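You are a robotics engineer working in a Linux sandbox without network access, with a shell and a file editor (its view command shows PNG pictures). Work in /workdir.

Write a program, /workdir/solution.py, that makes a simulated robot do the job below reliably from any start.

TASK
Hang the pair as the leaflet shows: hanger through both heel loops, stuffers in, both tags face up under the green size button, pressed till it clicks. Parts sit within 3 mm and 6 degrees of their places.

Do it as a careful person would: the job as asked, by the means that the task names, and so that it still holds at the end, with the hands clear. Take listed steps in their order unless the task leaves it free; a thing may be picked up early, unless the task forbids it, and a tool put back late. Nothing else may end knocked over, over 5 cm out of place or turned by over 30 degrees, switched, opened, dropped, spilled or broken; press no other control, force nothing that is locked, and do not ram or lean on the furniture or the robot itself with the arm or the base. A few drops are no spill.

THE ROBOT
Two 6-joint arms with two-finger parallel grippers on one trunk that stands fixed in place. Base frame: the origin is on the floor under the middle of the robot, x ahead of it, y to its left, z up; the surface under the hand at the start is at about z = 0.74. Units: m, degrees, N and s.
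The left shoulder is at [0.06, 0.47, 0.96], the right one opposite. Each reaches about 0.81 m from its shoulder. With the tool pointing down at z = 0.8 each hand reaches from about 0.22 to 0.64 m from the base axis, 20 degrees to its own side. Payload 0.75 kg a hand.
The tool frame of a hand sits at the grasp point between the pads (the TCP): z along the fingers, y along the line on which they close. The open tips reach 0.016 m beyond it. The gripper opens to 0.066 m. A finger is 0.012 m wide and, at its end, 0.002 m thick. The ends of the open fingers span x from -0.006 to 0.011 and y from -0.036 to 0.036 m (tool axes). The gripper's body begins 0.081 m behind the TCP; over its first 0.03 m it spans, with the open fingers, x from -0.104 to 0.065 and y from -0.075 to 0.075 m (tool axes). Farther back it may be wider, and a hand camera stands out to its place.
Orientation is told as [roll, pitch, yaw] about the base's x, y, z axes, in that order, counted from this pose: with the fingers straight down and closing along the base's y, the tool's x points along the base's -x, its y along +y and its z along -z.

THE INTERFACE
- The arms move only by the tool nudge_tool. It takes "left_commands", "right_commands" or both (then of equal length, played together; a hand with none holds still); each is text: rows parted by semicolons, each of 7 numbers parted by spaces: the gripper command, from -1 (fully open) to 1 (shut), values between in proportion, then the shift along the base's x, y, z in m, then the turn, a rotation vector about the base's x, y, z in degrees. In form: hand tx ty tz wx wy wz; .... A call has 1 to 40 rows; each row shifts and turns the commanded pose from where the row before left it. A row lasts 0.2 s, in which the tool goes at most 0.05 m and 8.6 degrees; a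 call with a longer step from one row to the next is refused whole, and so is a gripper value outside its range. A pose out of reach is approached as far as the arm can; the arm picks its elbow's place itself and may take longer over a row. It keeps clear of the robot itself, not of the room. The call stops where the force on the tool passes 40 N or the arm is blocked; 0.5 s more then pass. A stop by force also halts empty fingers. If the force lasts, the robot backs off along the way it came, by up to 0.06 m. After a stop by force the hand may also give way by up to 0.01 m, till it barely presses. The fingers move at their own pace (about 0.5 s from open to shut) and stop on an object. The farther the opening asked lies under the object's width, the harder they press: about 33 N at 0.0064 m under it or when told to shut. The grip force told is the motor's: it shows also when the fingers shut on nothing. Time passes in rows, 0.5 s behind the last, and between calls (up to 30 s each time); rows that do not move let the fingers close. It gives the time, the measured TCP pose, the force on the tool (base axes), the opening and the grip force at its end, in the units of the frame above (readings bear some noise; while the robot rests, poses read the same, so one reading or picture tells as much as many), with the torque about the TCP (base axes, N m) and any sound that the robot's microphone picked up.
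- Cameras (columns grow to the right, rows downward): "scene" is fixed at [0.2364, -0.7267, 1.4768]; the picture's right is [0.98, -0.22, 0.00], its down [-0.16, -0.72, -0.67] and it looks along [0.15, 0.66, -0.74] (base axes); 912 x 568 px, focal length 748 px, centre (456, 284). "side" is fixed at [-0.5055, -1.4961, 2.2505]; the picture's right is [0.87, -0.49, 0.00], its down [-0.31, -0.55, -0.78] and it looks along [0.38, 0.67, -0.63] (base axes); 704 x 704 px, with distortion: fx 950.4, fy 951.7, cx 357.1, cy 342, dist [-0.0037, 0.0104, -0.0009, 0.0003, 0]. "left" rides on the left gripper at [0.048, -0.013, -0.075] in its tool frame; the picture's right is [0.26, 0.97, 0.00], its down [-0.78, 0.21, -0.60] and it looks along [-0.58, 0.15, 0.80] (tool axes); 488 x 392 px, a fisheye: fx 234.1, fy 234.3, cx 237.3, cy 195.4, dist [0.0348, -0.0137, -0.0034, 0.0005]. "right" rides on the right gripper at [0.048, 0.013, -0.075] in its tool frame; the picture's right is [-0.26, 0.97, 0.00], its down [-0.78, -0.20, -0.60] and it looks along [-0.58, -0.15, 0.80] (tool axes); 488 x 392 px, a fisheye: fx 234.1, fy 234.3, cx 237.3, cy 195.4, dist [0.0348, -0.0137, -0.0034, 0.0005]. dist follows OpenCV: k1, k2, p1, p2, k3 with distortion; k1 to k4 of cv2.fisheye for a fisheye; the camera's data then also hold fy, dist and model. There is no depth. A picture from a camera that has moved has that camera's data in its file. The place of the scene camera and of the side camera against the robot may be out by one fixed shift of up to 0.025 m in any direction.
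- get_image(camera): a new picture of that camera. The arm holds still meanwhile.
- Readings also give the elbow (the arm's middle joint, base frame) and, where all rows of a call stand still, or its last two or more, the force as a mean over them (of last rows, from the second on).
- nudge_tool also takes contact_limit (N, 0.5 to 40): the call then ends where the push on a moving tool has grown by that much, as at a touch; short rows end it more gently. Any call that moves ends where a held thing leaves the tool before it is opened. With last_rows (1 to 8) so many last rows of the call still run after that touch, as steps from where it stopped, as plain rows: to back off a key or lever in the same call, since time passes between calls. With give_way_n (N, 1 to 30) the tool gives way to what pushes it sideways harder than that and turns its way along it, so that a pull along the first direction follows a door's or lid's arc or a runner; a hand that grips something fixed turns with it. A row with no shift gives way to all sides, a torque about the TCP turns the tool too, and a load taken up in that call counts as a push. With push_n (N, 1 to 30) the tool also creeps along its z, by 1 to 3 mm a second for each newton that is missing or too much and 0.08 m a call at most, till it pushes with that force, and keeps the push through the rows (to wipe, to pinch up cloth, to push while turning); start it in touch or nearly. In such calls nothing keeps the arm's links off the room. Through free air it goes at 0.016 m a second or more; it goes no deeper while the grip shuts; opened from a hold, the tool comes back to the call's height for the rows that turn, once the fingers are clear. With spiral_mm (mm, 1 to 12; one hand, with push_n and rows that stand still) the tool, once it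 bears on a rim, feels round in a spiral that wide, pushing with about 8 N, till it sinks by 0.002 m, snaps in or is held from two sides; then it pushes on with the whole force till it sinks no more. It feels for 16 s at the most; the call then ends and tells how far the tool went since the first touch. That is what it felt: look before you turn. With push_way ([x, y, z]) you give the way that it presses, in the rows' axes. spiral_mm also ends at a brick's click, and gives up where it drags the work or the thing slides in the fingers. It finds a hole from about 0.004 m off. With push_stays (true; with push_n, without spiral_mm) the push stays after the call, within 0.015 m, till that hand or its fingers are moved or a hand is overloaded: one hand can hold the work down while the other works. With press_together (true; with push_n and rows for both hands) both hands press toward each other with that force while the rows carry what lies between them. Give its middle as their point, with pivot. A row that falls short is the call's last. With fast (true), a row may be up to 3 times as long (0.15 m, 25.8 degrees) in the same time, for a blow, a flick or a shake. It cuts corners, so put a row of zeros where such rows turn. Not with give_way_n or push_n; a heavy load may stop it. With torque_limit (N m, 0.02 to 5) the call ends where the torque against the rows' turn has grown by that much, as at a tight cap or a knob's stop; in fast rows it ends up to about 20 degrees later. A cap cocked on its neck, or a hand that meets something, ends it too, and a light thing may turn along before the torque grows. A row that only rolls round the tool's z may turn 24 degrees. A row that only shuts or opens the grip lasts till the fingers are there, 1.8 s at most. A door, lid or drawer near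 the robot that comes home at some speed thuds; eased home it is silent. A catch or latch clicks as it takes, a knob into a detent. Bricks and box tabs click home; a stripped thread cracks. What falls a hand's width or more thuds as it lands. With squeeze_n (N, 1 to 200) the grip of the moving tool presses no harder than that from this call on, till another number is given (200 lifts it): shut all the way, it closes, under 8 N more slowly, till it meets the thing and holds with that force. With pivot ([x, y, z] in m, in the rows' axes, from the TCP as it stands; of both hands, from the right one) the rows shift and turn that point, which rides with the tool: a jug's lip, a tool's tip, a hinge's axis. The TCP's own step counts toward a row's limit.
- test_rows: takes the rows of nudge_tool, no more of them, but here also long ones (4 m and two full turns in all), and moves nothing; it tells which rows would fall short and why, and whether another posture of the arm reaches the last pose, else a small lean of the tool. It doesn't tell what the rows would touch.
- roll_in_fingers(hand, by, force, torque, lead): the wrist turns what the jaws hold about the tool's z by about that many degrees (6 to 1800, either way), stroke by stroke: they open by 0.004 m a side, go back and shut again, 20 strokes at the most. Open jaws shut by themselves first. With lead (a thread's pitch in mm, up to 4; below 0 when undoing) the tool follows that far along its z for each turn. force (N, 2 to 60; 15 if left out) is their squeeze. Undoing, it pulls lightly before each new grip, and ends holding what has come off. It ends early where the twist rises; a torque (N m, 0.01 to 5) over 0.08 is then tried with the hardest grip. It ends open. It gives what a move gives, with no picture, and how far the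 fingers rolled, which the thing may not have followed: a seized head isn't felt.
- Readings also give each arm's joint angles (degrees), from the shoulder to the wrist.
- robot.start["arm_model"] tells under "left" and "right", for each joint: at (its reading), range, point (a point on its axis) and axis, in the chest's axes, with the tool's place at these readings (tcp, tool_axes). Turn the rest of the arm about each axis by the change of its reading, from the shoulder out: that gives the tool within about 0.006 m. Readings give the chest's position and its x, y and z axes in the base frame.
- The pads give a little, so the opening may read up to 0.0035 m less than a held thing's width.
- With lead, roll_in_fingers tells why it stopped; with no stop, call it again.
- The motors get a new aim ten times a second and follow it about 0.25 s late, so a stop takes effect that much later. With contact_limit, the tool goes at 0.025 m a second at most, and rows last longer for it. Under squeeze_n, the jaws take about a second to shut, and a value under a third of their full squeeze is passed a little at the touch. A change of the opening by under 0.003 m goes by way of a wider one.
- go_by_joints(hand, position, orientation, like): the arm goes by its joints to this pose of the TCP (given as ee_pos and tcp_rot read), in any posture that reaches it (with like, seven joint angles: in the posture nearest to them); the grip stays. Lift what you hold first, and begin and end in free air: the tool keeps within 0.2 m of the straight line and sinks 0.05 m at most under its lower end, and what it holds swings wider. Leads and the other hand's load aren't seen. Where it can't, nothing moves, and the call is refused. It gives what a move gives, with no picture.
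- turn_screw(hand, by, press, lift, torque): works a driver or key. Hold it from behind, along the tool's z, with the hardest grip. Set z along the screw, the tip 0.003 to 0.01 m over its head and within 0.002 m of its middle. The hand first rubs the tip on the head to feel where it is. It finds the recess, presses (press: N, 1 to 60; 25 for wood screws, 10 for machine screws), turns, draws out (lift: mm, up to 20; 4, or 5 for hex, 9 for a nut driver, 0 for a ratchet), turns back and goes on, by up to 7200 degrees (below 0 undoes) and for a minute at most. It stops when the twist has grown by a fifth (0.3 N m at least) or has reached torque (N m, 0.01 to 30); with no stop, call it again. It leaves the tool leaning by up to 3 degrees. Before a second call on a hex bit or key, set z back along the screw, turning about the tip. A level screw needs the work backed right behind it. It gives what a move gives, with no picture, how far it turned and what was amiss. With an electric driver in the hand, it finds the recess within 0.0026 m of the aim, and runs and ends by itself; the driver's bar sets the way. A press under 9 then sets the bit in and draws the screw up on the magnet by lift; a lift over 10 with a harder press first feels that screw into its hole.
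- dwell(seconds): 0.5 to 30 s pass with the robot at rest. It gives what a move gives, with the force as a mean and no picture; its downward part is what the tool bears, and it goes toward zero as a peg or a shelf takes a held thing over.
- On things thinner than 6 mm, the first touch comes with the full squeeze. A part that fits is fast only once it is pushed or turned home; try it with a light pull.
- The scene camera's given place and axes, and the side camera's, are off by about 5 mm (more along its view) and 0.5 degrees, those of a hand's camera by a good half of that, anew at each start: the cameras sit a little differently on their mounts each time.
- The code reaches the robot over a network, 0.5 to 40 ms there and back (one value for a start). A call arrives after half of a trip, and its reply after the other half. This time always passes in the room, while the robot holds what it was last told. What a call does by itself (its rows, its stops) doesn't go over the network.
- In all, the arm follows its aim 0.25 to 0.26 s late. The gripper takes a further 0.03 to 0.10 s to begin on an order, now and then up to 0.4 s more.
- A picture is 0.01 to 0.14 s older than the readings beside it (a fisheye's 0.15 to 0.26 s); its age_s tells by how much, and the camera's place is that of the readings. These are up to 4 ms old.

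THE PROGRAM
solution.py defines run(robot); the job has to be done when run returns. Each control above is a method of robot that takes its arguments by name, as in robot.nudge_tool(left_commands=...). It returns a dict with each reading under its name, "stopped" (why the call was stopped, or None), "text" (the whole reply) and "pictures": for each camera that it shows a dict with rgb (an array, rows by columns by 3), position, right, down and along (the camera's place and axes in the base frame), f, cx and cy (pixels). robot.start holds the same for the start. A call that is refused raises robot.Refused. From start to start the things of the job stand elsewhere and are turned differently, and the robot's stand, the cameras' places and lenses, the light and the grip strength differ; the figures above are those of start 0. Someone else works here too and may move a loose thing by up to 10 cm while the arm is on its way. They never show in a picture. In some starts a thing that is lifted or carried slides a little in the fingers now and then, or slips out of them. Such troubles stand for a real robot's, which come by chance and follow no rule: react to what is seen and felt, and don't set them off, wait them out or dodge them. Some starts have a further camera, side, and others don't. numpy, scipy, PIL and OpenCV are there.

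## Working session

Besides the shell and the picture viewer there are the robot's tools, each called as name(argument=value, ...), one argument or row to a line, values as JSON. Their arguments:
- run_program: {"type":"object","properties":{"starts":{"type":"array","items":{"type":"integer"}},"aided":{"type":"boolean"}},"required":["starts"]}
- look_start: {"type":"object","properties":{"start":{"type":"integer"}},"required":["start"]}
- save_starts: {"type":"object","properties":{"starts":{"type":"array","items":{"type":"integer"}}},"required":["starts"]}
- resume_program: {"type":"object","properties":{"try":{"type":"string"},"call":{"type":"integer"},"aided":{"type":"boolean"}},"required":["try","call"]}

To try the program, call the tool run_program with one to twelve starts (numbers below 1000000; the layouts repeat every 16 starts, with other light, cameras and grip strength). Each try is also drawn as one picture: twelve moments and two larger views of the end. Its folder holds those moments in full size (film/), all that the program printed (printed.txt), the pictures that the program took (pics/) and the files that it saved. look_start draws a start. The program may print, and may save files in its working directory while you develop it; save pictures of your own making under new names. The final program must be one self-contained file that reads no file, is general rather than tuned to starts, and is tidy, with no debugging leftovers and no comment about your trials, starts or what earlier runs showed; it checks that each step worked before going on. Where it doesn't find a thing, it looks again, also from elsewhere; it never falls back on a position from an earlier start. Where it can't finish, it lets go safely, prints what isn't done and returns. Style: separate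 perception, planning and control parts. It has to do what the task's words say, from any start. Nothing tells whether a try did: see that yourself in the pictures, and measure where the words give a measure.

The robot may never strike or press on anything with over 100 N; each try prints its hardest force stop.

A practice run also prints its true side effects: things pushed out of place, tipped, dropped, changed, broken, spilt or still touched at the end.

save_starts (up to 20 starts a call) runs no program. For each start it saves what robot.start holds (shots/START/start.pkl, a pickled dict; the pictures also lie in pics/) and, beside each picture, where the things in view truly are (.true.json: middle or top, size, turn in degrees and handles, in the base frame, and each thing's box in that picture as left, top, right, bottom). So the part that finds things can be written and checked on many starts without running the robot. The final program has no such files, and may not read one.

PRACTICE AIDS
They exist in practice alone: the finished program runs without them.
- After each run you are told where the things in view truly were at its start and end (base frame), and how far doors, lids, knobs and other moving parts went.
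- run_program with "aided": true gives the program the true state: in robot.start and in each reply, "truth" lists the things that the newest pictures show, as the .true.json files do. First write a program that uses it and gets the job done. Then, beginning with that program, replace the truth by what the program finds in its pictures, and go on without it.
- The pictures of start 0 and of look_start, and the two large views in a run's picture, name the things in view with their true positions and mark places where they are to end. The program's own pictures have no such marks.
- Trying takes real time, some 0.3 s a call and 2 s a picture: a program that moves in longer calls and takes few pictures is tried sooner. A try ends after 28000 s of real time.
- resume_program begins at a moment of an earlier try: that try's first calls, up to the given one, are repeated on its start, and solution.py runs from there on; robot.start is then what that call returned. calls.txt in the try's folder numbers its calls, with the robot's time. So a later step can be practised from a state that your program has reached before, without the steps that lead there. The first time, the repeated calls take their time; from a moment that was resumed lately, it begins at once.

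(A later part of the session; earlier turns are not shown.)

```bash
cd /workdir; cat src/25_parts* src/30_camera*
```

```text
# ======================================================================================
# Models: the parts (millimetres)
# ======================================================================================

def finger_mesh(side, material, grow=0.0):
    """One finger in the tool frame, with its tip at y = 0."""
    sections = [(15.0, -1.4, 8.7, 0.0, 1.4), (-38.3, -20.7, 19.2, 5.4, 24.8),
                (-46.1, -23.5, 26.2, 6.2, 26.3), (-50.2, -25.0, 27.5, 6.6, 26.3),
                (-58.6, -28.1, 24.0, 7.4, 26.3)]
    rings = [level([(back - grow, side * (inner - grow)), (front + grow, side * (inner - grow)),
                    (front + grow, side * (outer + grow)), (back - grow, side * (outer + grow))], z)
             for z, back, front, inner, outer in sections]
    rings[0][:, 2] += grow
    return Mesh([loft(rings, material), box(-24, 26, side * 3, side * 26, -90, -53, "unknown")])


def hand_mesh():
    """The gripper's body, camera and wrist in the tool frame."""
    return Mesh([box(-104, 40, -75, 75, -125, -81, "unknown"),
                 box(30, 66, -35, 35, -110, -73, "unknown"),
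                 box(-45, 45, -40, 40, -235, -125, "unknown")])


def jig_mesh():
    """Origin on the table under the middle of the pins, x toward the shoes."""
    base = [(-92, -60), (-2.4, -60), (-2.4, 60), (-92, 60)]
    lofts = [loft([level(base, 0), level(base, 5.3)], ["unknown", "table", "metal"]),
             box(-71.6, -12.6, -19.4, 19.4, 5.3, 62, "blue"),
             box(-82, 6.7, -24, 24, 62, 70, "white")]
    for side in (-1, 1):
        lofts += [box(-41, -15.3, side * 24.2, side * 50, 62, 74, "white"),
                  turned(0, side * 13, [(2.6, 70.01), (2.6, 78), (1.2, 81)], "steel", 10)]
    return Mesh(lofts)


def hanger_mesh():
    """Origin under the plate between its holes, x toward the bar."""
    plate = np.array([(17, 0), (17, 13), (17, 22.1), (8, 22.1), (3, 22.1), (-6, 22.1), (-9.3, 17.4),
                      (-12.7, 12.8), (-16, 8.1), (-16, 0), (-3.5, 0), (3.5, 0)])
    hole = np.roll(oval(0, 13, 3.15, size=12), 1, axis=0)
    hook = [(-56 - 13 * math.sin(a), 13 * math.cos(a) - 13) for a in np.linspace(0, math.pi, 9)]
    lofts = [prism(mirrored([(-16, 8.1), (-38, 8.1), (-44, 2.5)]), 0, 4, "black"),
             tube([(18, -60, 2), (18, 60, 2)], 1.9, "black"),
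             tube(level([(-43, 0)] + hook + [(-50.2, -26)], 2), 1.9, "black", size=6),
             turned(-28.1, 0, [(3.4, 4), (3.4, 14.4), (2.4, 17)], "black", 10)]
    for side in (-1, 1):
        lofts += [pierced(plate * (1, side), hole * (1, side), 0, 4, "black"),
                  turned(18, side * 60, [(1.9, 0.7), (1.9, 6.2)], "black", 8)]
    return Mesh(lofts)


def tag_mesh(material):
    """Origin under the hole, the tail toward -x."""
    outline = mirrored([(9.2, 4), (9.2, 17.8), (7, 20), (0, 20), (-12, 20), (-46.7, 20), (-48.9, 17.8)])
    lofts = [pierced(outline, oval(0, 0, 4.3, size=14), 0, 1, material)]
    if material == "kraft":
        lofts.append(prism(oval(-24.8, 0, 13.3, size=20), 1, 1.05, "print"))
    else:
        lofts.append(box(-31, -21, -13.5, 13.5, 1, 1.05, "steel"))
    return Mesh(lofts)


def rest_mesh():
    """The board with the pedestals of the tags and the hanger."""
    return Mesh([box(-39.8, 39.8, -130, 130, 0, 7.7, "wood"), box(-20, 20, -45, -25, 7.7, 22, "wood"),
                 box(-20, 20, -110, -90, 7.7, 22, "wood"), box(-36, 30, 57, 73, 7.7, 22, "wood")])


def button_mesh(side, top):
    return Mesh([turned(0, 0, [(9.3, 0), (9.3, 15.4), (8.5, 16)], [side, side, top, top])])


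def stuffer_mesh():
    """Origin under the middle, x along the longer width."""
    profile = [(3.5, 0), (0, 4.2), (0, 57), (1.3, 61.3), (4.9, 64)]
    return Mesh([loft([level(oval(0, 0, 19.8 - inset, 15.4 - inset, 2.38, 20), z)
                       for inset, z in profile], "pulp")])


# The left shoe's skin: rings from the sole up over the collar and down to the insole.  A row
# holds a ring's Fourier terms: x in cos 0..3, sin 1..2; y in sin 1..4, cos 0..2; z in cos 0..4.
SHOE_X = [(88.5, 83.1, 1.4, -1.5, -0.5, -0.3), (86.7, 84.0, 1.7, 1.0, -1.3, -0.1),
          (88.3, 82.4, -0.2, 0.3, -0.6, 0.1), (86.2, 77.9, -0.3, 2.1, -1.1, 0.3),
          (69.3, 67.1, 2.4, -1.7, -0.5, 0.3), (57.2, 48.0, -1.1, 0.6, 0.4, -0.1),
          (47.2, 38.0, 0.6, -2.0, 0.0, -0.4), (44.4, 37.1, -0.8, -1.6, -0.9, -0.3),
          (42.7, 34.4, 0.8, -1.1, 0.2, -0.2), (44.9, 30.0, 2.3, 0.9, 0.1, 0.3),
          (48.0, 31.5, 0.0, -1.5, 0.0, 0.0)]
SHOE_Y = [(32.7, 6.1, 5.7, -1.6, -1.0, 0.7, 0.8), (38.3, 2.5, 7.1, -1.7, 0.2, -0.4, -1.2),
          (36.1, 2.0, 6.6, -2.2, 0.3, -0.6, -1.1), (34.9, 1.1, 5.0, -2.9, 0.0, -0.3, -1.6),
          (34.1, 3.5, 5.7, 1.0, 0.3, 0.2, -1.1), (29.8, 2.1, 7.9, 0.8, 0.1, -0.1, -0.2),
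          (28.1, -0.7, 0.8, -0.6, 0.2, 0.2, 0.2), (28.5, 0.5, 1.1, 0.2, -0.1, 0.3, -0.1),
          (23.3, 1.4, 1.1, 0.2, -0.1, -0.2, 0.3), (21.2, 0.9, 2.2, 0.4, -0.3, 0.0, -0.2),
          (21.6, 0.0, 2.4, 0.0, 0.0, 0.0, 0.0)]
SHOE_Z = [(3.2, 4.6, 1.6, 0.2, 0.2), (5.7, 2.3, 2.9, 1.8, 1.0), (19.5, -2.5, 3.1, 1.2, 0.1),
          (30.2, -3.0, 7.8, -2.8, -2.7), (39.4, 2.1, 3.7, 0.0, 0.4), (60.8, -1.6, -2.0, -2.4, 0.8),
          (66.6, 5.0, 7.2, -1.3, -2.0), (68.5, 6.9, 9.5, 1.0, -1.7), (73.7, 3.7, 7.1, 1.4, -1.3),
          (69.6, 4.3, 8.1, 0.9, -0.7), (20.0, 0.0, 0.0, 0.0, 0.0)]
SHOE_LOOP = [(4.9, 43.6), (4.1, 60.6), (-3.5, 67.6), (-6.4, 70.4), (-7.1, 77.0), (-2.6, 82.2),
             (3.4, 81.6), (6.6, 77.4), (7.7, 69.6), (8.4, 58.1)]
SHOE_STRAP = [(93.0, -30.5, 35.2), (92.6, -30.6, 60.3), (93.7, -18.1, 73.2), (96.6, 0.9, 75.1),
              (94.2, 20.6, 71.5), (91.6, 32.2, 59.2), (91.9, 34.9, 37.1)]


def shoe_mesh(side):
    """Origin on the table under the heel loop, x toward the toe; side is 1 for the left shoe."""
    size = 28
    angles = np.outer(np.arange(5), np.arange(size)) * 2 * math.pi / size
    cos, sin = np.cos(angles), np.sin(angles)
    rings = np.stack([SHOE_X @ np.r_[cos[:4], sin[1:3]], side * (SHOE_Y @ np.r_[sin[1:], cos[:3]]),
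                      SHOE_Z @ cos], axis=-1)

    def heel(width, rear, front, border=1):
        return [rear if k < width else "unknown" if k < width + border else front
                for k in np.abs(np.arange(size) + 0.5 - size / 2)]

    collar = heel(10, "purple", "cloth")
    skin = loft(rings, ["unknown", "sole", "sole", heel(4, "purple", "cloth", 3), "cloth", "cloth", "cloth",
                        collar, collar, collar, heel(10, "lining", "unknown"), "lining"])
    path = np.array(SHOE_LOOP)
    out = unit(np.gradient(path, axis=0)) @ [[0, 0.5], [-0.5, 0]]
    loop = loft([[(a[0], -4.8, a[1]), (a[0], 4.8, a[1]), (b[0], 4.8, b[1]), (b[0], -4.8, b[1])]
                 for a, b in zip(path + out, path - out)], "cloth")
    path = np.array(SHOE_STRAP) * (1, side, 1)
    out = unit((path - (0, 0, 30)) * (0, 1, 1))
    half = 9 * ((1, 0, 0) - 0.38 * out * np.maximum(out[:, 2:], 0.3))
    strap = loft(np.stack([path - half, path + half, path + half - 5 * out, path - half - 5 * out], 1), "cloth")
    return Mesh([skin, loop, strap])


@dataclass(eq=False)
class Kind:
    """A sort of thing: its shape, the materials to look for, the turn after which it looks the
    same, and how far the shape may be off the real one."""
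    name: str
    mesh: Mesh
    colours: tuple
    period: float = 2 * math.pi
    roughness: float = 0.25 * MM
    skin: np.ndarray = field(init=False)
    hull: np.ndarray = field(init=False)

    def __post_init__(self):
        self.skin = self.mesh.surface(1.5 * MM)
        self.hull = self.mesh.surface(max(4 * MM, self.mesh.radius / 12))


ROUND = 1e-6
JIG = Kind("jig", jig_mesh(), ("blue", "white", "metal"), roughness=0.35 * MM)
REST = Kind("rest", rest_mesh(), ("wood", "kraft"), roughness=0.5 * MM)
HANGER = Kind("hanger", hanger_mesh(), ("black",))
KRAFT_TAG = Kind("kraft tag", tag_mesh("kraft"), ("kraft",))
BARCODE_TAG = Kind("barcode tag", tag_mesh("white"), ("white",))
LEFT_SHOE = Kind("left shoe", shoe_mesh(1), ("cloth", "purple", "lining"), roughness=0.5 * MM)
RIGHT_SHOE = Kind("right shoe", shoe_mesh(-1), ("cloth", "purple", "lining"), roughness=0.5 * MM)
STUFFER = Kind("stuffer", stuffer_mesh(), ("pulp",), period=math.pi)
BUTTON = Kind("green button", button_mesh("green", "lit green"), ("green", "lit green"), period=ROUND)
OTHER_BUTTONS = [Kind(colour + " button", button_mesh(colour, colour), (colour,), period=ROUND)
                 for colour in ("yellow", "red")]
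SHOES = (LEFT_SHOE, RIGHT_SHOE)

FINGERS = [finger_mesh(side, "black") for side in (-1, 1)]
FINGER_MASKS = [finger_mesh(side, "unknown", grow=0.5) for side in (-1, 1)]
HAND = hand_mesh()

# The robot's own deck, which overhangs the table.
DECK_EDGE, DECK_TOP = 0.18, 0.835
DECK = Mesh([box(-200, DECK_EDGE / MM, -600, 600, 785, DECK_TOP / MM, "unknown")])


def place(x, y, z, yaw=0):
    """A level pose given in millimetres and degrees."""
    return flat(x * MM, y * MM, z * MM, yaw * DEG)


# Where the rest offers its parts.
ON_REST = {HANGER: place(17.1, 65, 22), KRAFT_TAG: place(20, -35.3, 22), BARCODE_TAG: place(20, -100.3, 22)}


# ======================================================================================
# Perception: pictures and the edges of models in them
# ======================================================================================

def shade_features(rgb):
    """Log brightness (weighted down, as shading changes it) and two log colour ratios."""
    logs = np.log(np.asarray(rgb, np.float32) + 14)
    return logs @ np.float32([[0.13, 0.71, -0.41], [0.19, -0.71, -0.41], [0.07, 0.0, 0.82]])


PALETTE_FEATURES = shade_features(list(PALETTE.values()))


class Picture:
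    """An image with its lens model; points are given in the camera's frame."""

    def __init__(self, data):
        self.rgb = np.ascontiguousarray(data["rgb"])
        self.smooth = cv2.GaussianBlur(self.rgb.astype(np.float32), (0, 0), 0.6)
        self.features = shade_features(self.smooth)
        self.coarse_features = cv2.pyrDown(self.features)
        self.height, self.width = self.rgb.shape[:2]
        self.focal = np.array([data["f"], data.get("fy", data["f"])])
        self.centre = np.array([data["cx"], data["cy"]])
        self.fisheye = data.get("model") == "fisheye"
        self.dist = np.array(data.get("dist", np.zeros(5)), float)
        axes = np.array([data["right"], data["down"], data["along"]], float).T
        self.told_pose = frame(data["position"], orthonormal(axes))

    def _bend(self, angle):
        k, square = self.dist, angle * angle
        return 1 + square * (k[0] + square * (k[1] + square * (k[2] + square * k[3])))

    def _distort(self, plane):
        (x, y), k = plane.T, self.dist
        square = x * x + y * y
        gain = 1 + square * (k[0] + square * (k[1] + square * k[4]))
        return np.c_[x * gain + 2 * k[2] * x * y + k[3] * (square + 2 * x * x),
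                     y * gain + k[2] * (square + 2 * y * y) + 2 * k[3] * x * y]

    def project(self, points):
        if self.fisheye:
            radius = np.hypot(points[:, 0], points[:, 1]) + 1e-12
            angle = np.minimum(np.arctan2(radius, points[:, 2]), 1.5)
            plane = points[:, :2] * (angle * self._bend(angle) / radius)[:, None]
        else:
            plane = points[:, :2] / np.maximum(points[:, 2:], 1e-3)
            plane = self._distort(np.clip(plane, -1.5, 1.5))
        return plane * self.focal + self.centre

    def rays(self, pixels):
        bent = (np.asarray(pixels, float) - self.centre) / self.focal
        if self.fisheye:
            radius = np.hypot(bent[:, 0], bent[:, 1]) + 1e-12
            angle = radius
            for _ in range(4):
                angle = radius / self._bend(angle)
            return np.c_[bent * (np.sin(angle) / radius)[:, None], np.cos(angle)]
        plane = bent
        for _ in range(3):
            plane = plane + bent - self._distort(plane)
        return unit(np.c_[plane, np.ones(len(plane))])

    def shows(self, pixels, margin=4):
        inside = np.all((pixels > margin) & (pixels < (self.width - margin, self.height - margin)), 1)
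        if self.fisheye:
            inside &= np.linalg.norm(pixels - self.centre, axis=1) < 1.03 * self.focal[0] - margin
        return inside

    def colours(self, pixels):
        """Colours at a 2-D array of pixel places."""
        return cv2.remap(self.smooth, np.float32(pixels), None, cv2.INTER_LINEAR,
                         borderMode=cv2.BORDER_REPLICATE)


def cast(rays, bodies, ground):
    """Depth and material that rays from the camera meet.  Bodies are (mesh, pose) in the
    camera's frame, ground is the pose of the table's plane."""
    slope = rays @ ground[:3, 2]
    depth = np.where(slope < -0.05, (ground[:3, 3] @ ground[:3, 2]) / np.minimum(slope, -0.05), 9.0)
    material = np.where(depth < 9.0, MATERIAL["table"], MATERIAL["unknown"])
    for mesh, pose in bodies:
        centre = apply(pose, mesh.centre)
        near = np.flatnonzero(centre @ centre - np.maximum(rays @ centre, 0) ** 2 < mesh.radius ** 2)
        eye = inverse(pose)[:3, 3]
        heights = mesh.normals @ eye - mesh.offsets
        front = np.flatnonzero(heights > 1e-7)
        if not len(near) or not len(front):
            continue
        corners = (mesh.vertices - eye)[mesh.faces[front]]
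        walls = np.float32(unit(np.cross(np.roll(corners, -1, axis=1), corners)).transpose(1, 2, 0))
        for chunk in np.array_split(near, 1 + len(near) * len(front) // 60000):
            local = np.float32(rays[chunk] @ pose[:3, :3])
            inside = np.minimum(np.minimum(local @ walls[0], local @ walls[1]), local @ walls[2])
            ray, face = np.divmod(np.flatnonzero(inside > -1e-7), len(front))
            face = front[face]
            reach = heights[face] / np.maximum(-np.sum(local[ray] * mesh.normals[face], 1), 1e-9)
            order = np.argsort(-reach)
            ray, face, reach = chunk[ray[order]], face[order], reach[order]
            closer = reach < depth[ray]
            depth[ray[closer]] = reach[closer]
            material[ray[closer]] = mesh.materials[face[closer]]
    return depth, material


class Outline:
    """Points along the edges of one body that should show as a change of material."""

    def __init__(self, picture, body, bodies, ground, spacing=2.0, most=260):
        mesh, pose = body
        front = mesh.normals @ inverse(pose)[:3, 3] > mesh.offsets
        one, other = front[mesh.edge_faces.T]
        edges = mesh.edges[(one != other) | (mesh.marked & one)]
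        ends = apply(pose, mesh.vertices)[edges]
        lengths = np.linalg.norm(np.diff(unit(ends), axis=1)[:, 0], axis=1) * picture.focal[0]
        run = np.cumsum(lengths)
        marks = np.arange(0.3, run[-1], max(spacing, run[-1] / (4 * most)))
        index = np.searchsorted(run, marks)
        share = (1 - (run[index] - marks) / lengths[index])[:, None]
        points = ends[index, 0] * (1 - share) + ends[index, 1] * share
        pixels = picture.project(points)
        keep = np.flatnonzero(picture.shows(pixels))
        along = unit(ends[index, 1] - ends[index, 0])
        normals = unit(picture.project(points + 1e-4 * along) - pixels) @ [[0, 1], [-1, 0]]
        depth, _ = cast(unit(points[keep]), bodies, ground)
        keep = keep[depth > np.linalg.norm(points[keep], axis=1) - 0.7 * MM]
        sides = np.vstack([pixels[keep] - 1.3 * normals[keep], pixels[keep] + 1.3 * normals[keep]])
        pairs = cast(picture.rays(sides), bodies, ground)[1].reshape(2, -1).T
        useful = np.flatnonzero((pairs[:, 0] != pairs[:, 1]) & np.all(pairs != MATERIAL["unknown"], 1))
        if len(useful) > most:
            useful = useful[np.linspace(0, len(useful) - 1, most).astype(int)]
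        keep = keep[useful]
        self.picture, self.pairs = picture, pairs[useful]
        self.points = apply(inverse(pose), points[keep])
        self.pixels, self.normals = pixels[keep], normals[keep]
        self.offsets = self.strengths = None

    def __len__(self):
        return len(self.points)

    def scan(self, reach):
        """Finds, across each edge, how well every place matches the expected contrast."""
        steps = np.arange(-reach - 2, reach + 3)
        lines = self.pixels[:, None] + steps[:, None] * self.normals[:, None]
        along = 0.8 * (self.normals @ [[0, 1], [-1, 0]])[:, None]
        colours = (self.picture.colours(lines - along) + self.picture.colours(lines + along)) / 2
        features = shade_features(colours)
        change = features[:, 2:] - features[:, :-2]
        expected = PALETTE_FEATURES[self.pairs[:, 1]] - PALETTE_FEATURES[self.pairs[:, 0]]
        size = np.linalg.norm(expected, axis=1)[:, None]
        match = np.maximum(np.sum(change * unit(expected)[:, None], axis=2), 0)
        agreement = match / (np.linalg.norm(change, axis=2) + 1e-6)
        quality = (agreement ** 2 * np.tanh(match / (0.03 + 0.25 * size)))[:, 1:-1]
        slope = np.linalg.norm(colours[:, 2:] - colours[:, :-2], axis=2)
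        before, peak, after = slope[:, :-2], slope[:, 1:-1], slope[:, 2:]
        crest = (peak >= before) & (peak > after)
        self.offsets = steps[2:-2] + np.where(
            crest, 0.5 * (after - before) / np.maximum(2 * peak - before - after, 1e-6), 0)
        self.strengths = quality * crest
        return self

    def moved(self, pose):
        """How far each point has gone across its edge with the body at this pose."""
        return np.sum((self.picture.project(apply(pose, self.points)) - self.pixels) * self.normals, 1)

    def matches(self, pose, width):
        """Misfit in pixels of each point to its likeliest edge, and the weight of that."""
        gaps = self.offsets - self.moved(pose)[:, None]
        weights = self.strengths * np.exp(-0.5 * (gaps / width) ** 2)
        best = np.argmax(weights, axis=1)[:, None]
        return np.take_along_axis(gaps, best, 1)[:, 0], np.take_along_axis(weights, best, 1)[:, 0]

    def gradient(self, pose):
        """Pixels across each edge for a twist of the body in its own frame."""
        points = apply(pose, self.points)
        base = self.picture.project(points)
        across = np.array([np.sum((self.picture.project(points + 1e-5 * axis) - base) * self.normals, 1)
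                           for axis in pose[:3, :3].T]).T / 1e-5
        return np.c_[across, np.cross(self.points, across)]

    def shift_scores(self, reach, coarse=1):
        """Mean edge match of the outline for every shift up to reach steps of coarse pixels."""
        features = self.picture.coarse_features if coarse > 1 else self.picture.features
        size = (2 * reach + 1, 2 * reach + 1)
        total = np.zeros(size, np.float32)
        chosen = np.linspace(0, len(self) - 1, min(len(self), 110)).astype(int)
        for pixel, normal, pair in zip(self.pixels[chosen] / coarse, self.normals[chosen], self.pairs[chosen]):
            a, b = (cv2.getRectSubPix(features, size, tuple(map(float, pixel + s * normal)))
                    for s in (-1.3, 1.3))
            expected = PALETTE_FEATURES[pair[1]] - PALETTE_FEATURES[pair[0]]
            contrast = math.sqrt(expected @ expected)
            change = b - a
            match = np.maximum(change.reshape(-1, 3) @ (expected / contrast), 0).reshape(size)
            agreement = match * match / (np.einsum("ijk,ijk->ij", change, change) + 1e-9)
            total += agreement * np.tanh(match / (0.04 + 0.3 * contrast))
        return total / len(chosen)


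@dataclass
class View:
    """A picture and what is expected in it, in the camera's frame."""
    picture: Picture
    ground: np.ndarray
    bodies: list

    def outline(self, mesh, pose):
        return Outline(self.picture, (mesh, pose), self.bodies + [(mesh, pose)], self.ground)


class EdgeFit:
    """The pose of a mesh that best matches a picture, given the covariance `spread` of a guess.

    `information` and `pull` are the picture's evidence on the twist from the guess, `score` is
    the mean match of the `count` visible edge points, `surprise` the twist's squared distance."""

    FEWEST = 14

    def __init__(self, view, mesh, guess, spread, roughness):
        self.view, self.mesh, self.guess, self.spread = view, mesh, guess, spread
        self.twist, self.score, self.surprise = np.zeros(6), 0.0, 0.0
        self.information, self.pull = np.zeros((6, 6)), np.zeros(6)
        self.pixel = np.linalg.norm(apply(guess, mesh.centre)) / view.picture.focal[0]
        self.slack = roughness / self.pixel
        self.outline = view.outline(mesh, guess)
        self.width = 1.0

    @property
    def pose(self):
        return self.guess @ frame(self.twist[:3], rot(self.twist[3:]))

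    @property
    def count(self):
        return len(self.outline)

    @property
    def merit(self):
        """The score, less what few points may score by chance."""
        return self.score - 0.6 / math.sqrt(self.count + 1)

    def _blur(self, spread):
        """How far, in pixels, the edges may be off with that covariance."""
        gradient = self.outline.gradient(self.guess)
        return math.sqrt(np.mean(np.sum((gradient @ spread) * gradient, axis=1)))

    def search(self):
        """Slides the outline over the picture to where it matches best."""
        if self.count < self.FEWEST:
            return self
        self.width = self._blur(self.spread)
        if self.width < 1.5:
            return self
        middle = self.outline.points.mean(axis=0)
        pixels = self.view.picture.project(apply(self.guess, middle + 1e-5 * np.eye(4, 3, -1)))
        slope = (pixels[1:] - pixels[0]).T / 1e-5 @ lever(middle)[:3]
        scatter = slope @ self.spread @ slope.T + np.eye(2)
        gain = self.spread @ slope.T @ np.linalg.inv(scatter)
        self.width = self._blur(self.spread - gain @ slope @ self.spread)
        reach = 3 * math.sqrt(np.linalg.eigvalsh(scatter)[1])
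        coarse = 2 if reach > 14 and self.mesh.radius / self.pixel > 28 else 1
        reach = int(min(reach / coarse + 1, 45))
        scores = cv2.GaussianBlur(self.outline.shift_scores(reach, coarse), (0, 0),
                                  float(np.clip(0.4 * self.width / coarse, 0.5, 2.0)))
        shifts = coarse * (np.argwhere(np.ones_like(scores))[:, ::-1] - reach)
        merit = scores.ravel() * np.exp(-0.02 * np.sum((shifts @ np.linalg.inv(scatter)) * shifts, axis=1))
        self.twist, self.score = gain @ shifts[np.argmax(merit)], merit.max()
        return self

    def refine(self):
        """Draws the edges onto those of the picture, with an ever narrower window."""
        narrowest = max(1.0, self.slack)
        width = float(np.clip(1.3 * self.width, 1.6 * narrowest, 8.0))
        while self.count >= self.FEWEST:
            if np.abs(self.outline.moved(self.pose)).mean() > 1.5:
                self.outline = self.view.outline(self.mesh, self.pose)
                if self.count < self.FEWEST:
                    break
            self.outline.scan(int(2 * width + 3))
            for _ in range(2):
                self._step(width)
            if width == narrowest:
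                self.score = self.outline.matches(self.pose, width)[1].mean()
                self.surprise = self.twist @ np.linalg.solve(self.spread, self.twist)
                return self
            width = max(narrowest, width / 1.5)
        self.score = 0.0
        return self

    def _step(self, width):
        """One Gauss-Newton step.  Each kind of edge may be biased, as blur and glare shift it."""
        gaps, weights = self.outline.matches(self.pose, width)
        gradient = self.outline.gradient(self.pose)
        low, high = self.outline.pairs.T
        kinds = np.minimum(low, high) * len(MATERIAL) + np.maximum(low, high)
        biases = (kinds[:, None] == np.unique(kinds)) * np.sign(high - low)[:, None]
        columns = np.c_[gradient, biases * math.hypot(0.25, 0.5 * self.slack)]
        weighted = columns.T * (weights / (0.8 * width) ** 2)
        normal, pull = weighted @ columns, weighted @ (gaps + gradient @ self.twist)
        hidden = normal[:6, 6:] @ np.linalg.inv(normal[6:, 6:] + np.eye(len(pull) - 6))
        self.information = normal[:6, :6] - hidden @ normal[6:, :6]
        self.pull = pull[:6] - hidden @ pull[6:]
        self.twist = self.spread @ np.linalg.solve(np.eye(6) + self.information @ self.spread, self.pull)
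```

```bash
cd /workdir; cat src/40_belief* src/45_detect*
```

```text
# ======================================================================================
# Perception: one Gaussian estimate of arms, cameras and things
# ======================================================================================

def sigmas(shift, turn):
    """Six standard deviations from millimetres and degrees, each one number or three."""
    return np.r_[np.broadcast_to(shift, 3) * MM, np.broadcast_to(turn, 3) * DEG]


def carry(pose):
    """Maps the twist of a frame, in its own axes, to that of a frame fixed to it at this pose."""
    return np.kron(np.eye(2), pose[:3, :3].T) @ lever(pose[:3, 3])


def spread_about(pivot, sigma):
    """The covariance of a frame's twist, from deviations about a pivot pose given in that frame."""
    matrix = carry(inverse(pivot))
    return matrix @ np.diag(np.square(sigma)) @ matrix.T


class Belief:
    """An error-state Kalman filter over frames; each frame owns six of its slots."""

    def __init__(self):
        self.frames = []
        self.covariance = np.zeros((0, 0))

    def add(self, item, sigma):
        size = len(self.covariance)
        self.covariance = np.pad(self.covariance, (0, 6))
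        self.covariance[size:, size:] = np.diag(np.square(sigma))
        self.frames.append(item)
        return slice(size, size + 6)

    def spread(self, rows):
        return rows @ self.covariance @ rows.T

    def observe(self, rows, information, pull, noise):
        """Takes in evidence on the twist rows @ error, which is itself off by the noise."""
        cross = self.covariance @ rows.T
        gain = cross @ np.linalg.inv(np.eye(len(rows)) + information @ (rows @ cross + noise))
        self.covariance = self.covariance - gain @ information @ cross.T
        self.covariance = (self.covariance + self.covariance.T) / 2
        error = gain @ pull
        for item in self.frames:
            item.correct(error[item.slots])

    def fade(self, slots, keep, sigma):
        """Scales what is known of some slots by keep and adds fresh noise."""
        keep = np.broadcast_to(keep, 6)
        self.covariance[slots] *= keep[:, None]
        self.covariance[:, slots] *= keep
        self.covariance[slots, slots] += np.diag(np.square(sigma))


class Frame:
    """A pose relative to a parent (None for the room), with its error in its own axes."""

    def __init__(self, belief, local, sigma, parent=None):
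        self.belief, self.local, self.parent = belief, local, parent
        self.slots = belief.add(self, sigma)

    @property
    def pose(self):
        return self.local if self.parent is None else self.parent.pose @ self.local

    def correct(self, error):
        self.local = self.local @ frame(error[:3], rot(error[3:]))

    def rows(self):
        """The frame's twist for each slot of the belief."""
        rows = np.zeros((6, len(self.belief.covariance)))
        rows[:, self.slots] = np.eye(6)
        return rows if self.parent is None else rows + carry(self.local) @ self.parent.rows()

    def rows_from(self, other):
        """The same for its twist against another frame."""
        if other is None:
            return self.rows()
        return self.rows() - carry(inverse(other.pose) @ self.pose) @ other.rows()

    def loosen(self, spread):
        self.belief.covariance[self.slots, self.slots] += spread

    def reset(self, local, sigma, parent=None):
        self.local, self.parent = local, parent
        self.belief.fade(self.slots, 0.0, sigma)

    def attach(self, parent):
        """From now on the frame moves with this parent."""
        change = np.eye(len(self.belief.covariance))
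        change[self.slots] = self.rows_from(parent)
        self.belief.covariance = self.belief.spread(change)
        self.local = self.pose if parent is None else inverse(parent.pose) @ self.pose
        self.parent = parent


class Joints(Frame):
    """The tool's pose by the joint readings and the estimated offsets of the joints."""

    def __init__(self, belief, linkage, readings):
        super().__init__(belief, None, np.array([1.0, 1.2, 1.5, 3.0, 3.0, 3.0]) * DEG)
        self.linkage, self.readings, self.offsets = linkage, readings, np.zeros(6)

    @property
    def pose(self):
        return self.linkage.forward(self.readings + self.offsets)

    def correct(self, error):
        self.offsets = self.offsets + error

    def rows(self):
        rows = np.zeros((6, len(self.belief.covariance)))
        rows[:, self.slots] = (np.kron(np.eye(2), self.pose[:3, :3].T)
                               @ self.linkage.jacobian(self.readings + self.offsets))
        return rows


class Tool(Frame):
    """A hand's true pose: that of its joints, and a small error that changes with the posture."""

    SIGMA = sigmas(1.6, 0.45)

    def __init__(self, belief, hand, reply):
        self.hand, self.linkage = hand, Linkage(hand)
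        self.joints = Joints(belief, self.linkage, self.linkage.solve(read_pose(reply, hand)))
        super().__init__(belief, np.eye(4), self.SIGMA, self.joints)
        self.gap = reply[hand + "_finger_gap"]
        self.camera = Frame(belief, camera_mount(hand), sigmas(3.0, 0.25), self)
        self.told_mount = inverse(read_pose(reply, hand)) @ Picture(reply["pictures"][hand]).told_pose
        self.finger_fits = 0

    def read(self, pose):
        """Takes a new reading of the tool's pose."""
        readings = self.linkage.solve(pose)
        keep = math.exp(-np.linalg.norm(readings - self.joints.readings) / (60 * DEG))
        self.joints.readings = readings
        self.local = frame(keep * self.local[:3, 3], rot(keep * rotvec(self.local[:3, :3])))
        self.belief.fade(self.slots, keep, self.SIGMA * math.sqrt(1 - keep * keep))

    def readings_for(self, poses):
        """What the joints will read when the tool truly is at these poses."""
        return self.linkage.solve(poses @ inverse(self.local)) - self.joints.offsets

    def pose_at(self, readings):
        return self.linkage.forward(readings + self.joints.offsets) @ self.local

    def fingers(self, meshes):
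        """The fingers as bodies in the tool frame."""
        return [(mesh, frame((0, side * self.gap / 2, 0))) for mesh, side in zip(meshes, (-1, 1))]


class Thing(Frame):
    """A part in the room.  It is `found` while the pictures bear its pose out."""

    def __init__(self, belief, kind):
        super().__init__(belief, np.eye(4), np.zeros(6))
        self.kind, self.found, self.leftness = kind, False, 0.0

    @property
    def name(self):
        return self.kind.name

    @property
    def held(self):
        return isinstance(self.parent, Tool)

    @property
    def middle(self):
        return apply(self.pose, self.kind.mesh.centre)

    def leeway(self):
        """The covariance of what may happen to it between two looks: a slide or a push."""
        if self.held:
            return spread_about(inverse(self.local) @ frame(FINGERTIP), sigmas((3, 0.8, 3), (2, 5, 2)))
        return spread_about(frame(self.kind.mesh.centre), sigmas((5, 5, 0.5), (0.8, 0.8, 6)))

    def stand(self, parent, height, sigma):
        """The thing now lies level at this height over its parent (or the floor)."""
        self.attach(parent)
        self.local = flat(*self.local[:2, 3], height, yaw_of(self.local))
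        self.belief.fade(self.slots, [1, 1, 0, 0, 0, 1], sigma)


# ======================================================================================
# Perception: finding things by their colours
# ======================================================================================

class Grid:
    """Square cells over the part of the table that the arms reach."""

    LOW, HIGH = np.array([0.1, -0.8]), np.array([0.9, 0.8])

    def __init__(self, cell):
        self.cell = cell
        self.shape = tuple(np.round((self.HIGH - self.LOW) / cell).astype(int))

    def centres(self, z):
        return level(self.LOW + (np.argwhere(np.ones(self.shape)) + 0.5) * self.cell, z)

    def index(self, points):
        cells = np.clip(((points[..., :2] - self.LOW) / self.cell).astype(int), 0, np.array(self.shape) - 1)
        return cells[..., 0], cells[..., 1]


SEARCH_GRID = Grid(4 * MM)


def label_materials(view, camera):
    """The likeliest material of each pixel, with the colours taken relative to the table's;
    'unknown' where a body of the view covers it."""
    picture = view.picture
    rows, columns = np.mgrid[1:picture.height:3, 1:picture.width:3]
    pixels = np.c_[columns.ravel(), rows.ravel()]
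    rays = picture.rays(pixels)
    depth, material = cast(rays, view.bodies, view.ground)
    covered = (material != MATERIAL["table"]) | ~picture.shows(pixels, 0)
    hits = apply(camera, rays * depth[:, None])
    ahead = ~covered & (np.abs(hits[:, 0] - 0.5) < 0.3) & (np.abs(hits[:, 1]) < 0.6)
    table = PALETTE_FEATURES[MATERIAL["table"]]
    sample = np.vstack([picture.features[rows, columns].reshape(-1, 3)[ahead], table])
    greenest = sample[sample[:, 1] <= np.percentile(sample[:, 1], 35)]
    shade = np.float32([0.55, 1, 1])
    features = (picture.features - np.median(greenest, axis=0) + table).reshape(-1, 3) * shade
    palette = PALETTE_FEATURES[:MATERIAL["unknown"]] * shade
    closeness = features @ palette.T - 0.5 * np.sum(palette ** 2, axis=1)
    labels = np.uint8(np.argmax(closeness, axis=1).reshape(picture.height, picture.width))
    covered = cv2.resize(np.float32(covered.reshape(rows.shape)), labels.shape[::-1])
    labels[covered > 0] = MATERIAL["unknown"]
    return labels


def seen_from_above(picture, camera, labels, z):
    """The labels of a picture laid on the level plane at that height."""
    points = apply(inverse(camera), SEARCH_GRID.centres(z))
    pixels = picture.project(points)
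    shown = picture.shows(pixels) & (points[:, 2] > 0.03)
    laid = np.full(len(points), MATERIAL["unknown"], np.uint8)
    laid[shown] = labels[tuple(np.int32(pixels[shown, ::-1] + 0.5).T)]
    return laid.reshape(SEARCH_GRID.shape)


def colour_spots(picture, camera, labels, kind, most):
    """Places on the table where a patch of the kind's colours and size stands out."""
    size = np.ptp(kind.mesh.vertices, axis=0)
    z = TABLE_Z + 0.6 * size[2]
    laid = seen_from_above(picture, camera, labels, z)
    mask = np.float32(np.isin(laid, [MATERIAL[colour] for colour in kind.colours]))
    blur = 0.4 * math.sqrt(size[0] * size[1]) / SEARCH_GRID.cell
    response = cv2.GaussianBlur(mask, (0, 0), blur) - cv2.GaussianBlur(mask, (0, 0), 2.5 * blur)
    peaks = (response == cv2.dilate(response, np.ones((int(3 * blur) | 1,) * 2))) & (response > 0.08)
    spots = SEARCH_GRID.centres(TABLE_Z)[peaks.ravel()]
    spots = spots[np.argsort(-response[peaks])]
    return spots[(spots[:, 0] > DECK_EDGE - 0.02) & (spots[:, 0] < 0.8)][:most]


def fit_at_spot(view, camera, kind, mesh, spot):
    """The best fit of a mesh standing on the table near a spot, turned any way; None if hidden."""
    turns = math.ceil(kind.period * mesh.radius / max(0.025, 0.2 * mesh.radius))
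    sigma = sigmas((5 + 0.15 * mesh.radius / MM,) * 2 + (1,), (0.5, 0.5, 0.5 * kind.period / turns / DEG))
    spread = spread_about(frame(mesh.centre), sigma) + 1e-12 * np.eye(6)
    fits = []
    for yaw in np.arange(turns) * kind.period / turns:
        guess = inverse(camera) @ flat(*spot, yaw) @ flat(*-mesh.centre[:2])
        fits.append(EdgeFit(view, mesh, guess, spread, kind.roughness).search())
    fits.sort(key=lambda fit: -fit.score)
    return max((fit.refine() for fit in fits[:4]), key=lambda fit: fit.merit)


class TableMap:
    """Which cells of the table have been seen bare, and which always behind something strange."""

    TALLEST = 0.3

    def __init__(self):
        self.bare = np.zeros(SEARCH_GRID.shape, bool)
        self.strange = np.zeros(SEARCH_GRID.shape, bool)

    def add(self, picture, camera, labels):
        laid = seen_from_above(picture, camera, labels, TABLE_Z)
        bare = np.isin(laid, [MATERIAL[name] for name in ("table", "green", "lit green")])
        self.bare |= cv2.erode(np.uint8(bare), np.ones((3, 3))) > 0
        self.strange |= ~bare & (laid != MATERIAL["unknown"])

    def support(self):
        """The cells that belong to the table's top."""
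        _, patches, stats, _ = cv2.connectedComponentsWithStats(np.uint8(self.bare))
        cells = np.argwhere(patches == 1 + np.argmax(stats[1:, cv2.CC_STAT_AREA]))
        return cv2.fillConvexPoly(np.zeros(self.bare.shape, np.uint8), cv2.convexHull(cells[:, ::-1]), 1) > 0

    def heights(self):
        """A cautious height for whatever else stands on the table or behind it."""
        beyond_edge = np.maximum.accumulate(self.support(), axis=0)
        blocked = cv2.morphologyEx(np.uint8(self.strange & ~self.bare & beyond_edge), cv2.MORPH_OPEN, np.ones((5, 5)))
        _, patches, stats, _ = cv2.connectedComponentsWithStats(blocked)
        tall = np.minimum(self.TALLEST, 2 * SEARCH_GRID.cell * np.sqrt(stats[:, cv2.CC_STAT_AREA]))
        return TABLE_Z + np.where(patches > 0, tall[patches], 0)
```

```bash
cd /workdir; cat src/50_eyes*
```

```text
# ======================================================================================
# Perception: keeping the estimate up to date
# ======================================================================================

TABLE = flat(0, 0, TABLE_Z)
GOOD_MATCH, SURE_MATCH = 0.27, 0.45


@dataclass
class Sighting:
    """A fit, with how it bears on the belief and the noise that comes on top of it."""
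    fit: EdgeFit
    rows: np.ndarray
    noise: np.ndarray

    @property
    def good(self):
        return self.fit.merit > GOOD_MATCH and self.fit.surprise < 30

    @property
    def hidden(self):
        return self.fit.count < EdgeFit.FEWEST

    @property
    def refuted(self):
        """Whether much of the thing should show, and does not."""
        return not self.hidden and self.fit.score + 1.2 / math.sqrt(self.fit.count + 1) < 0.33


class Scene:
    """All that is known of the robot and the things."""

    def __init__(self, start):
        self.belief = Belief()
        self.tools = {hand: Tool(self.belief, hand, start) for hand in HANDS}
        self.cameras = {hand: tool.camera for hand, tool in self.tools.items()}
        for name, data in start["pictures"].items():
            if name not in HANDS:
                self.cameras[name] = Frame(self.belief, Picture(data).told_pose, sigmas(14, 0.6))
        kinds = [JIG, REST, LEFT_SHOE, RIGHT_SHOE, HANGER, KRAFT_TAG, BARCODE_TAG, STUFFER, STUFFER, BUTTON]
        self.things = [Thing(self.belief, kind) for kind in kinds + OTHER_BUTTONS]
        for kind, pose in ON_REST.items():
            self.one(kind).reset(pose, sigmas((1.5, 1.5, 0.3), (0.3, 0.3, 2)), self.one(REST))
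        self.table = TableMap()
        self.pictures = {}

    def one(self, kind):
        return self.all(kind)[0]

    def all(self, kind):
        return [thing for thing in self.things if thing.kind is kind]

    def robot_bodies(self, camera):
        """The robot's own parts that may hide something from a camera, in the room's frame."""
        bodies = [(DECK, np.eye(4))]
        for hand, tool in self.tools.items():
            bodies += [(mesh, tool.pose @ pose) for mesh, pose in tool.fingers(FINGER_MASKS)]
            if hand != camera:
                elbow, wrist, axes, _ = tool.linkage.chain(tool.joints.readings + tool.joints.offsets)
                limbs = [tube(np.array(ends) / MM, 50, "unknown", axes[1])
                         for ends in ((tool.linkage.shoulder - 0.12 * UP, tool.linkage.shoulder),
                                      (tool.linkage.shoulder, elbow), (elbow, wrist))]
                bodies += [(HAND, tool.pose), (Mesh(limbs), np.eye(4))]
        return bodies

    def view(self, camera, without=()):
        picture, into = self.pictures[camera], inverse(self.cameras[camera].pose)
        bodies = [(thing.kind.mesh, thing.pose) for thing in self.things if thing.found and thing not in without]
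        return View(picture, into @ TABLE, [(mesh, into @ pose) for mesh, pose in bodies + self.robot_bodies(camera)])

    def match(self, camera, view, item, mesh, roughness, leeway=0.0):
        """Fits a frame's mesh to a picture, starting from the estimate."""
        eye = self.cameras[camera]
        rows, guess = item.rows_from(eye), inverse(eye.pose) @ item.pose
        reach = np.linalg.norm(apply(guess, mesh.centre))
        noise = spread_about(frame(mesh.centre), np.repeat([0.5 * roughness + 0.001 * reach,
                                                            0.4 * roughness / mesh.radius + 0.1 * DEG], 3))
        fit = EdgeFit(view, mesh, guess, self.belief.spread(rows) + noise + leeway, roughness).search().refine()
        return Sighting(fit, rows, noise)

    def accept(self, sighting):
        if sighting.good:
            self.belief.observe(sighting.rows, sighting.fit.information, sighting.fit.pull, sighting.noise)
        return sighting

    def sight(self, camera, thing, may_have_moved=False):
        """Corrects the estimate by what a camera's last picture shows of a thing."""
        view, kind = self.view(camera, [thing]), thing.kind
        steady = self.match(camera, view, thing, kind.mesh, kind.roughness)
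        if may_have_moved and not steady.hidden or steady.refuted and thing.kind is not JIG:
            moved = self.match(camera, view, thing, kind.mesh, kind.roughness, thing.leeway())
            gain = moved.fit.merit - steady.fit.merit
            if moved.good and (gain > 0.04 or gain > -0.01 and steady.fit.surprise > 16):
                thing.loosen(thing.leeway())
                return self.accept(moved)
        return self.accept(steady)

    def sight_fingers(self, hand):
        """Finds where the camera sits on its hand from the outline of the open fingers."""
        tool = self.tools[hand]
        mesh = Mesh([mesh.placed(pose) for mesh, pose in tool.fingers(FINGERS)])
        backdrop = frame((0, 0, 0.3), rot_x(math.pi) @ rot_y(0.3))
        view = View(self.pictures[hand], backdrop, [])
        tool.finger_fits += self.accept(self.match(hand, view, tool, mesh, 0.15 * MM)).good

    def take_in(self, camera, picture, watched=()):
        """Corrects the estimate by a new picture.  Returns the sighting of each thing tried;
        the watched things are those that may have moved."""
        self.pictures[camera] = picture
        if camera in HANDS:
            tool = self.tools[camera]
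            tool.read(picture.told_pose @ inverse(tool.told_mount))
            if tool.finger_fits < 5 and not self.load_of(tool) and tool.gap > 0.015:
                self.sight_fingers(camera)
        into = inverse(self.cameras[camera].pose)

        def size(thing):
            """How large the thing looks; zero if it is out of the picture."""
            middle = apply(into, thing.middle)
            angle = thing.kind.mesh.radius / np.linalg.norm(middle)
            return angle * (middle[2] > 0 and picture.shows(picture.project(middle[None]), -angle * picture.focal[0])[0])

        least = 0.06 if camera in HANDS else 0.0
        things = [thing for thing in self.things if thing.found and (thing in watched or size(thing) > least)]
        things.sort(key=lambda thing: (not thing.held, thing in watched, -size(thing)))
        return {thing: self.sight(camera, thing, thing in watched) for thing in things}

    def weigh_side(self, camera, shoe):
        """Adds what a picture tells of whether a shoe is the left one, and names both shoes anew."""
        view = self.view(camera, [shoe])
        left, right = (self.match(camera, view, shoe, kind.mesh, kind.roughness, 0.1 * shoe.leeway()).fit
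                       for kind in SHOES)
        if max(left.merit, right.merit) > GOOD_MATCH:
            shoe.leftness += (left.score - right.score) * min(left.count, right.count)
        shoes = sorted(self.all(LEFT_SHOE) + self.all(RIGHT_SHOE), key=lambda thing: -thing.leftness)
        for thing, kind in zip(shoes, SHOES):
            thing.kind = kind

    def load_of(self, tool):
        return next((thing for thing in self.things if thing.parent is tool), None)

    def riders(self, thing):
        """The things that lie on this one, directly or on each other."""
        direct = [other for other in self.things if other.parent is thing]
        return direct + [rider for other in direct for rider in self.riders(other)]

    def lose(self, thing):
        """The thing's pose is no longer known; what was held is taken to lie under the hand."""
        if thing.held:
            thing.reset(flat(*thing.pose[:2, 3], TABLE_Z, yaw_of(thing.pose)), np.zeros(6))
        for lost in [thing] + self.riders(thing):
            lost.found = False

    def refind_load(self, tool):
        """Looks for a held thing that has swung about the line between the fingertips."""
        thing = self.load_of(tool)
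        view, pivot, local = self.view(tool.hand, [thing]), frame(FINGERTIP), thing.local
        trials = []
        for angle in np.arange(-60, 61, 10) * DEG:
            thing.local = pivot @ frame((0, 0, 0), rot_y(angle)) @ inverse(pivot) @ local
            fit = self.match(tool.hand, view, thing, thing.kind.mesh, thing.kind.roughness, 3 * thing.leeway()).fit
            trials.append((fit.merit, tool.camera.local @ fit.pose))
        merit, best = max(trials, key=lambda trial: trial[0])
        thing.local = best if merit > GOOD_MATCH else local
        thing.loosen(thing.leeway() * (merit > GOOD_MATCH))
        return merit > GOOD_MATCH and self.sight(tool.hand, thing).good

    def discover(self, thing, cameras):
        """Looks for a thing anywhere on the table in the last pictures of these cameras."""
        self.lose(thing)
        mesh = Mesh([part.kind.mesh.placed(inverse(thing.pose) @ part.pose)
                     for part in [thing] + self.riders(thing)])
        best = None
        for name in cameras:
            picture, camera = self.pictures[name], self.cameras[name].pose
            view = self.view(name)
            for spot in colour_spots(picture, camera, label_materials(view, camera), thing.kind, 3):
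                fit = fit_at_spot(view, camera, thing.kind, mesh, spot)
                pose = camera @ fit.pose
                if fit.merit > (best[0] if best else GOOD_MATCH) and self.has_room(mesh, pose):
                    best = fit.merit, name, pose
                if best and best[0] > SURE_MATCH:
                    break
            if best and best[0] > SURE_MATCH:
                break
        if not best:
            return False
        _, name, pose = best
        thing.reset(inverse(self.cameras[name].pose) @ pose, sigmas(3, 3), self.cameras[name])
        thing.attach(None)
        self.set_on_table(thing)
        for found in [thing] + self.riders(thing):
            found.found = True
        for name in [name] + [other for other in cameras if other != name]:
            for found in [thing] + self.riders(thing):
                self.sight(name, found)
        return True

    def has_room(self, mesh, pose):
        """Whether no other thing stands in the middle of this place."""
        middle = apply(pose, mesh.centre)
        for other in self.things:
            corners = other.kind.mesh.vertices[:, :2]
            inside = apply(inverse(other.pose), middle)[:2]
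            if other.found and not other.held and np.all((inside > corners.min(0)) & (inside < corners.max(0))):
                return False
        return True

    def set_on_table(self, thing):
        """Takes in that the thing stands level on the table."""
        pose = thing.pose
        twist = inverse(pose) @ flat(*pose[:2, 3], TABLE_Z, yaw_of(pose))
        information = np.diag([0, 0, 1, 1, 1, 0] / sigmas(0.2, 0.15) ** 2)
        thing.loosen(np.diag(sigmas(1, 0.5) ** 2))
        self.belief.observe(thing.rows(), information, information @ np.r_[twist[:3, 3], rotvec(twist[:3, :3])],
                            np.zeros((6, 6)))

    def map_table(self, camera):
        picture, pose = self.pictures[camera], self.cameras[camera].pose
        self.table.add(picture, pose, label_materials(self.view(camera), pose))
```

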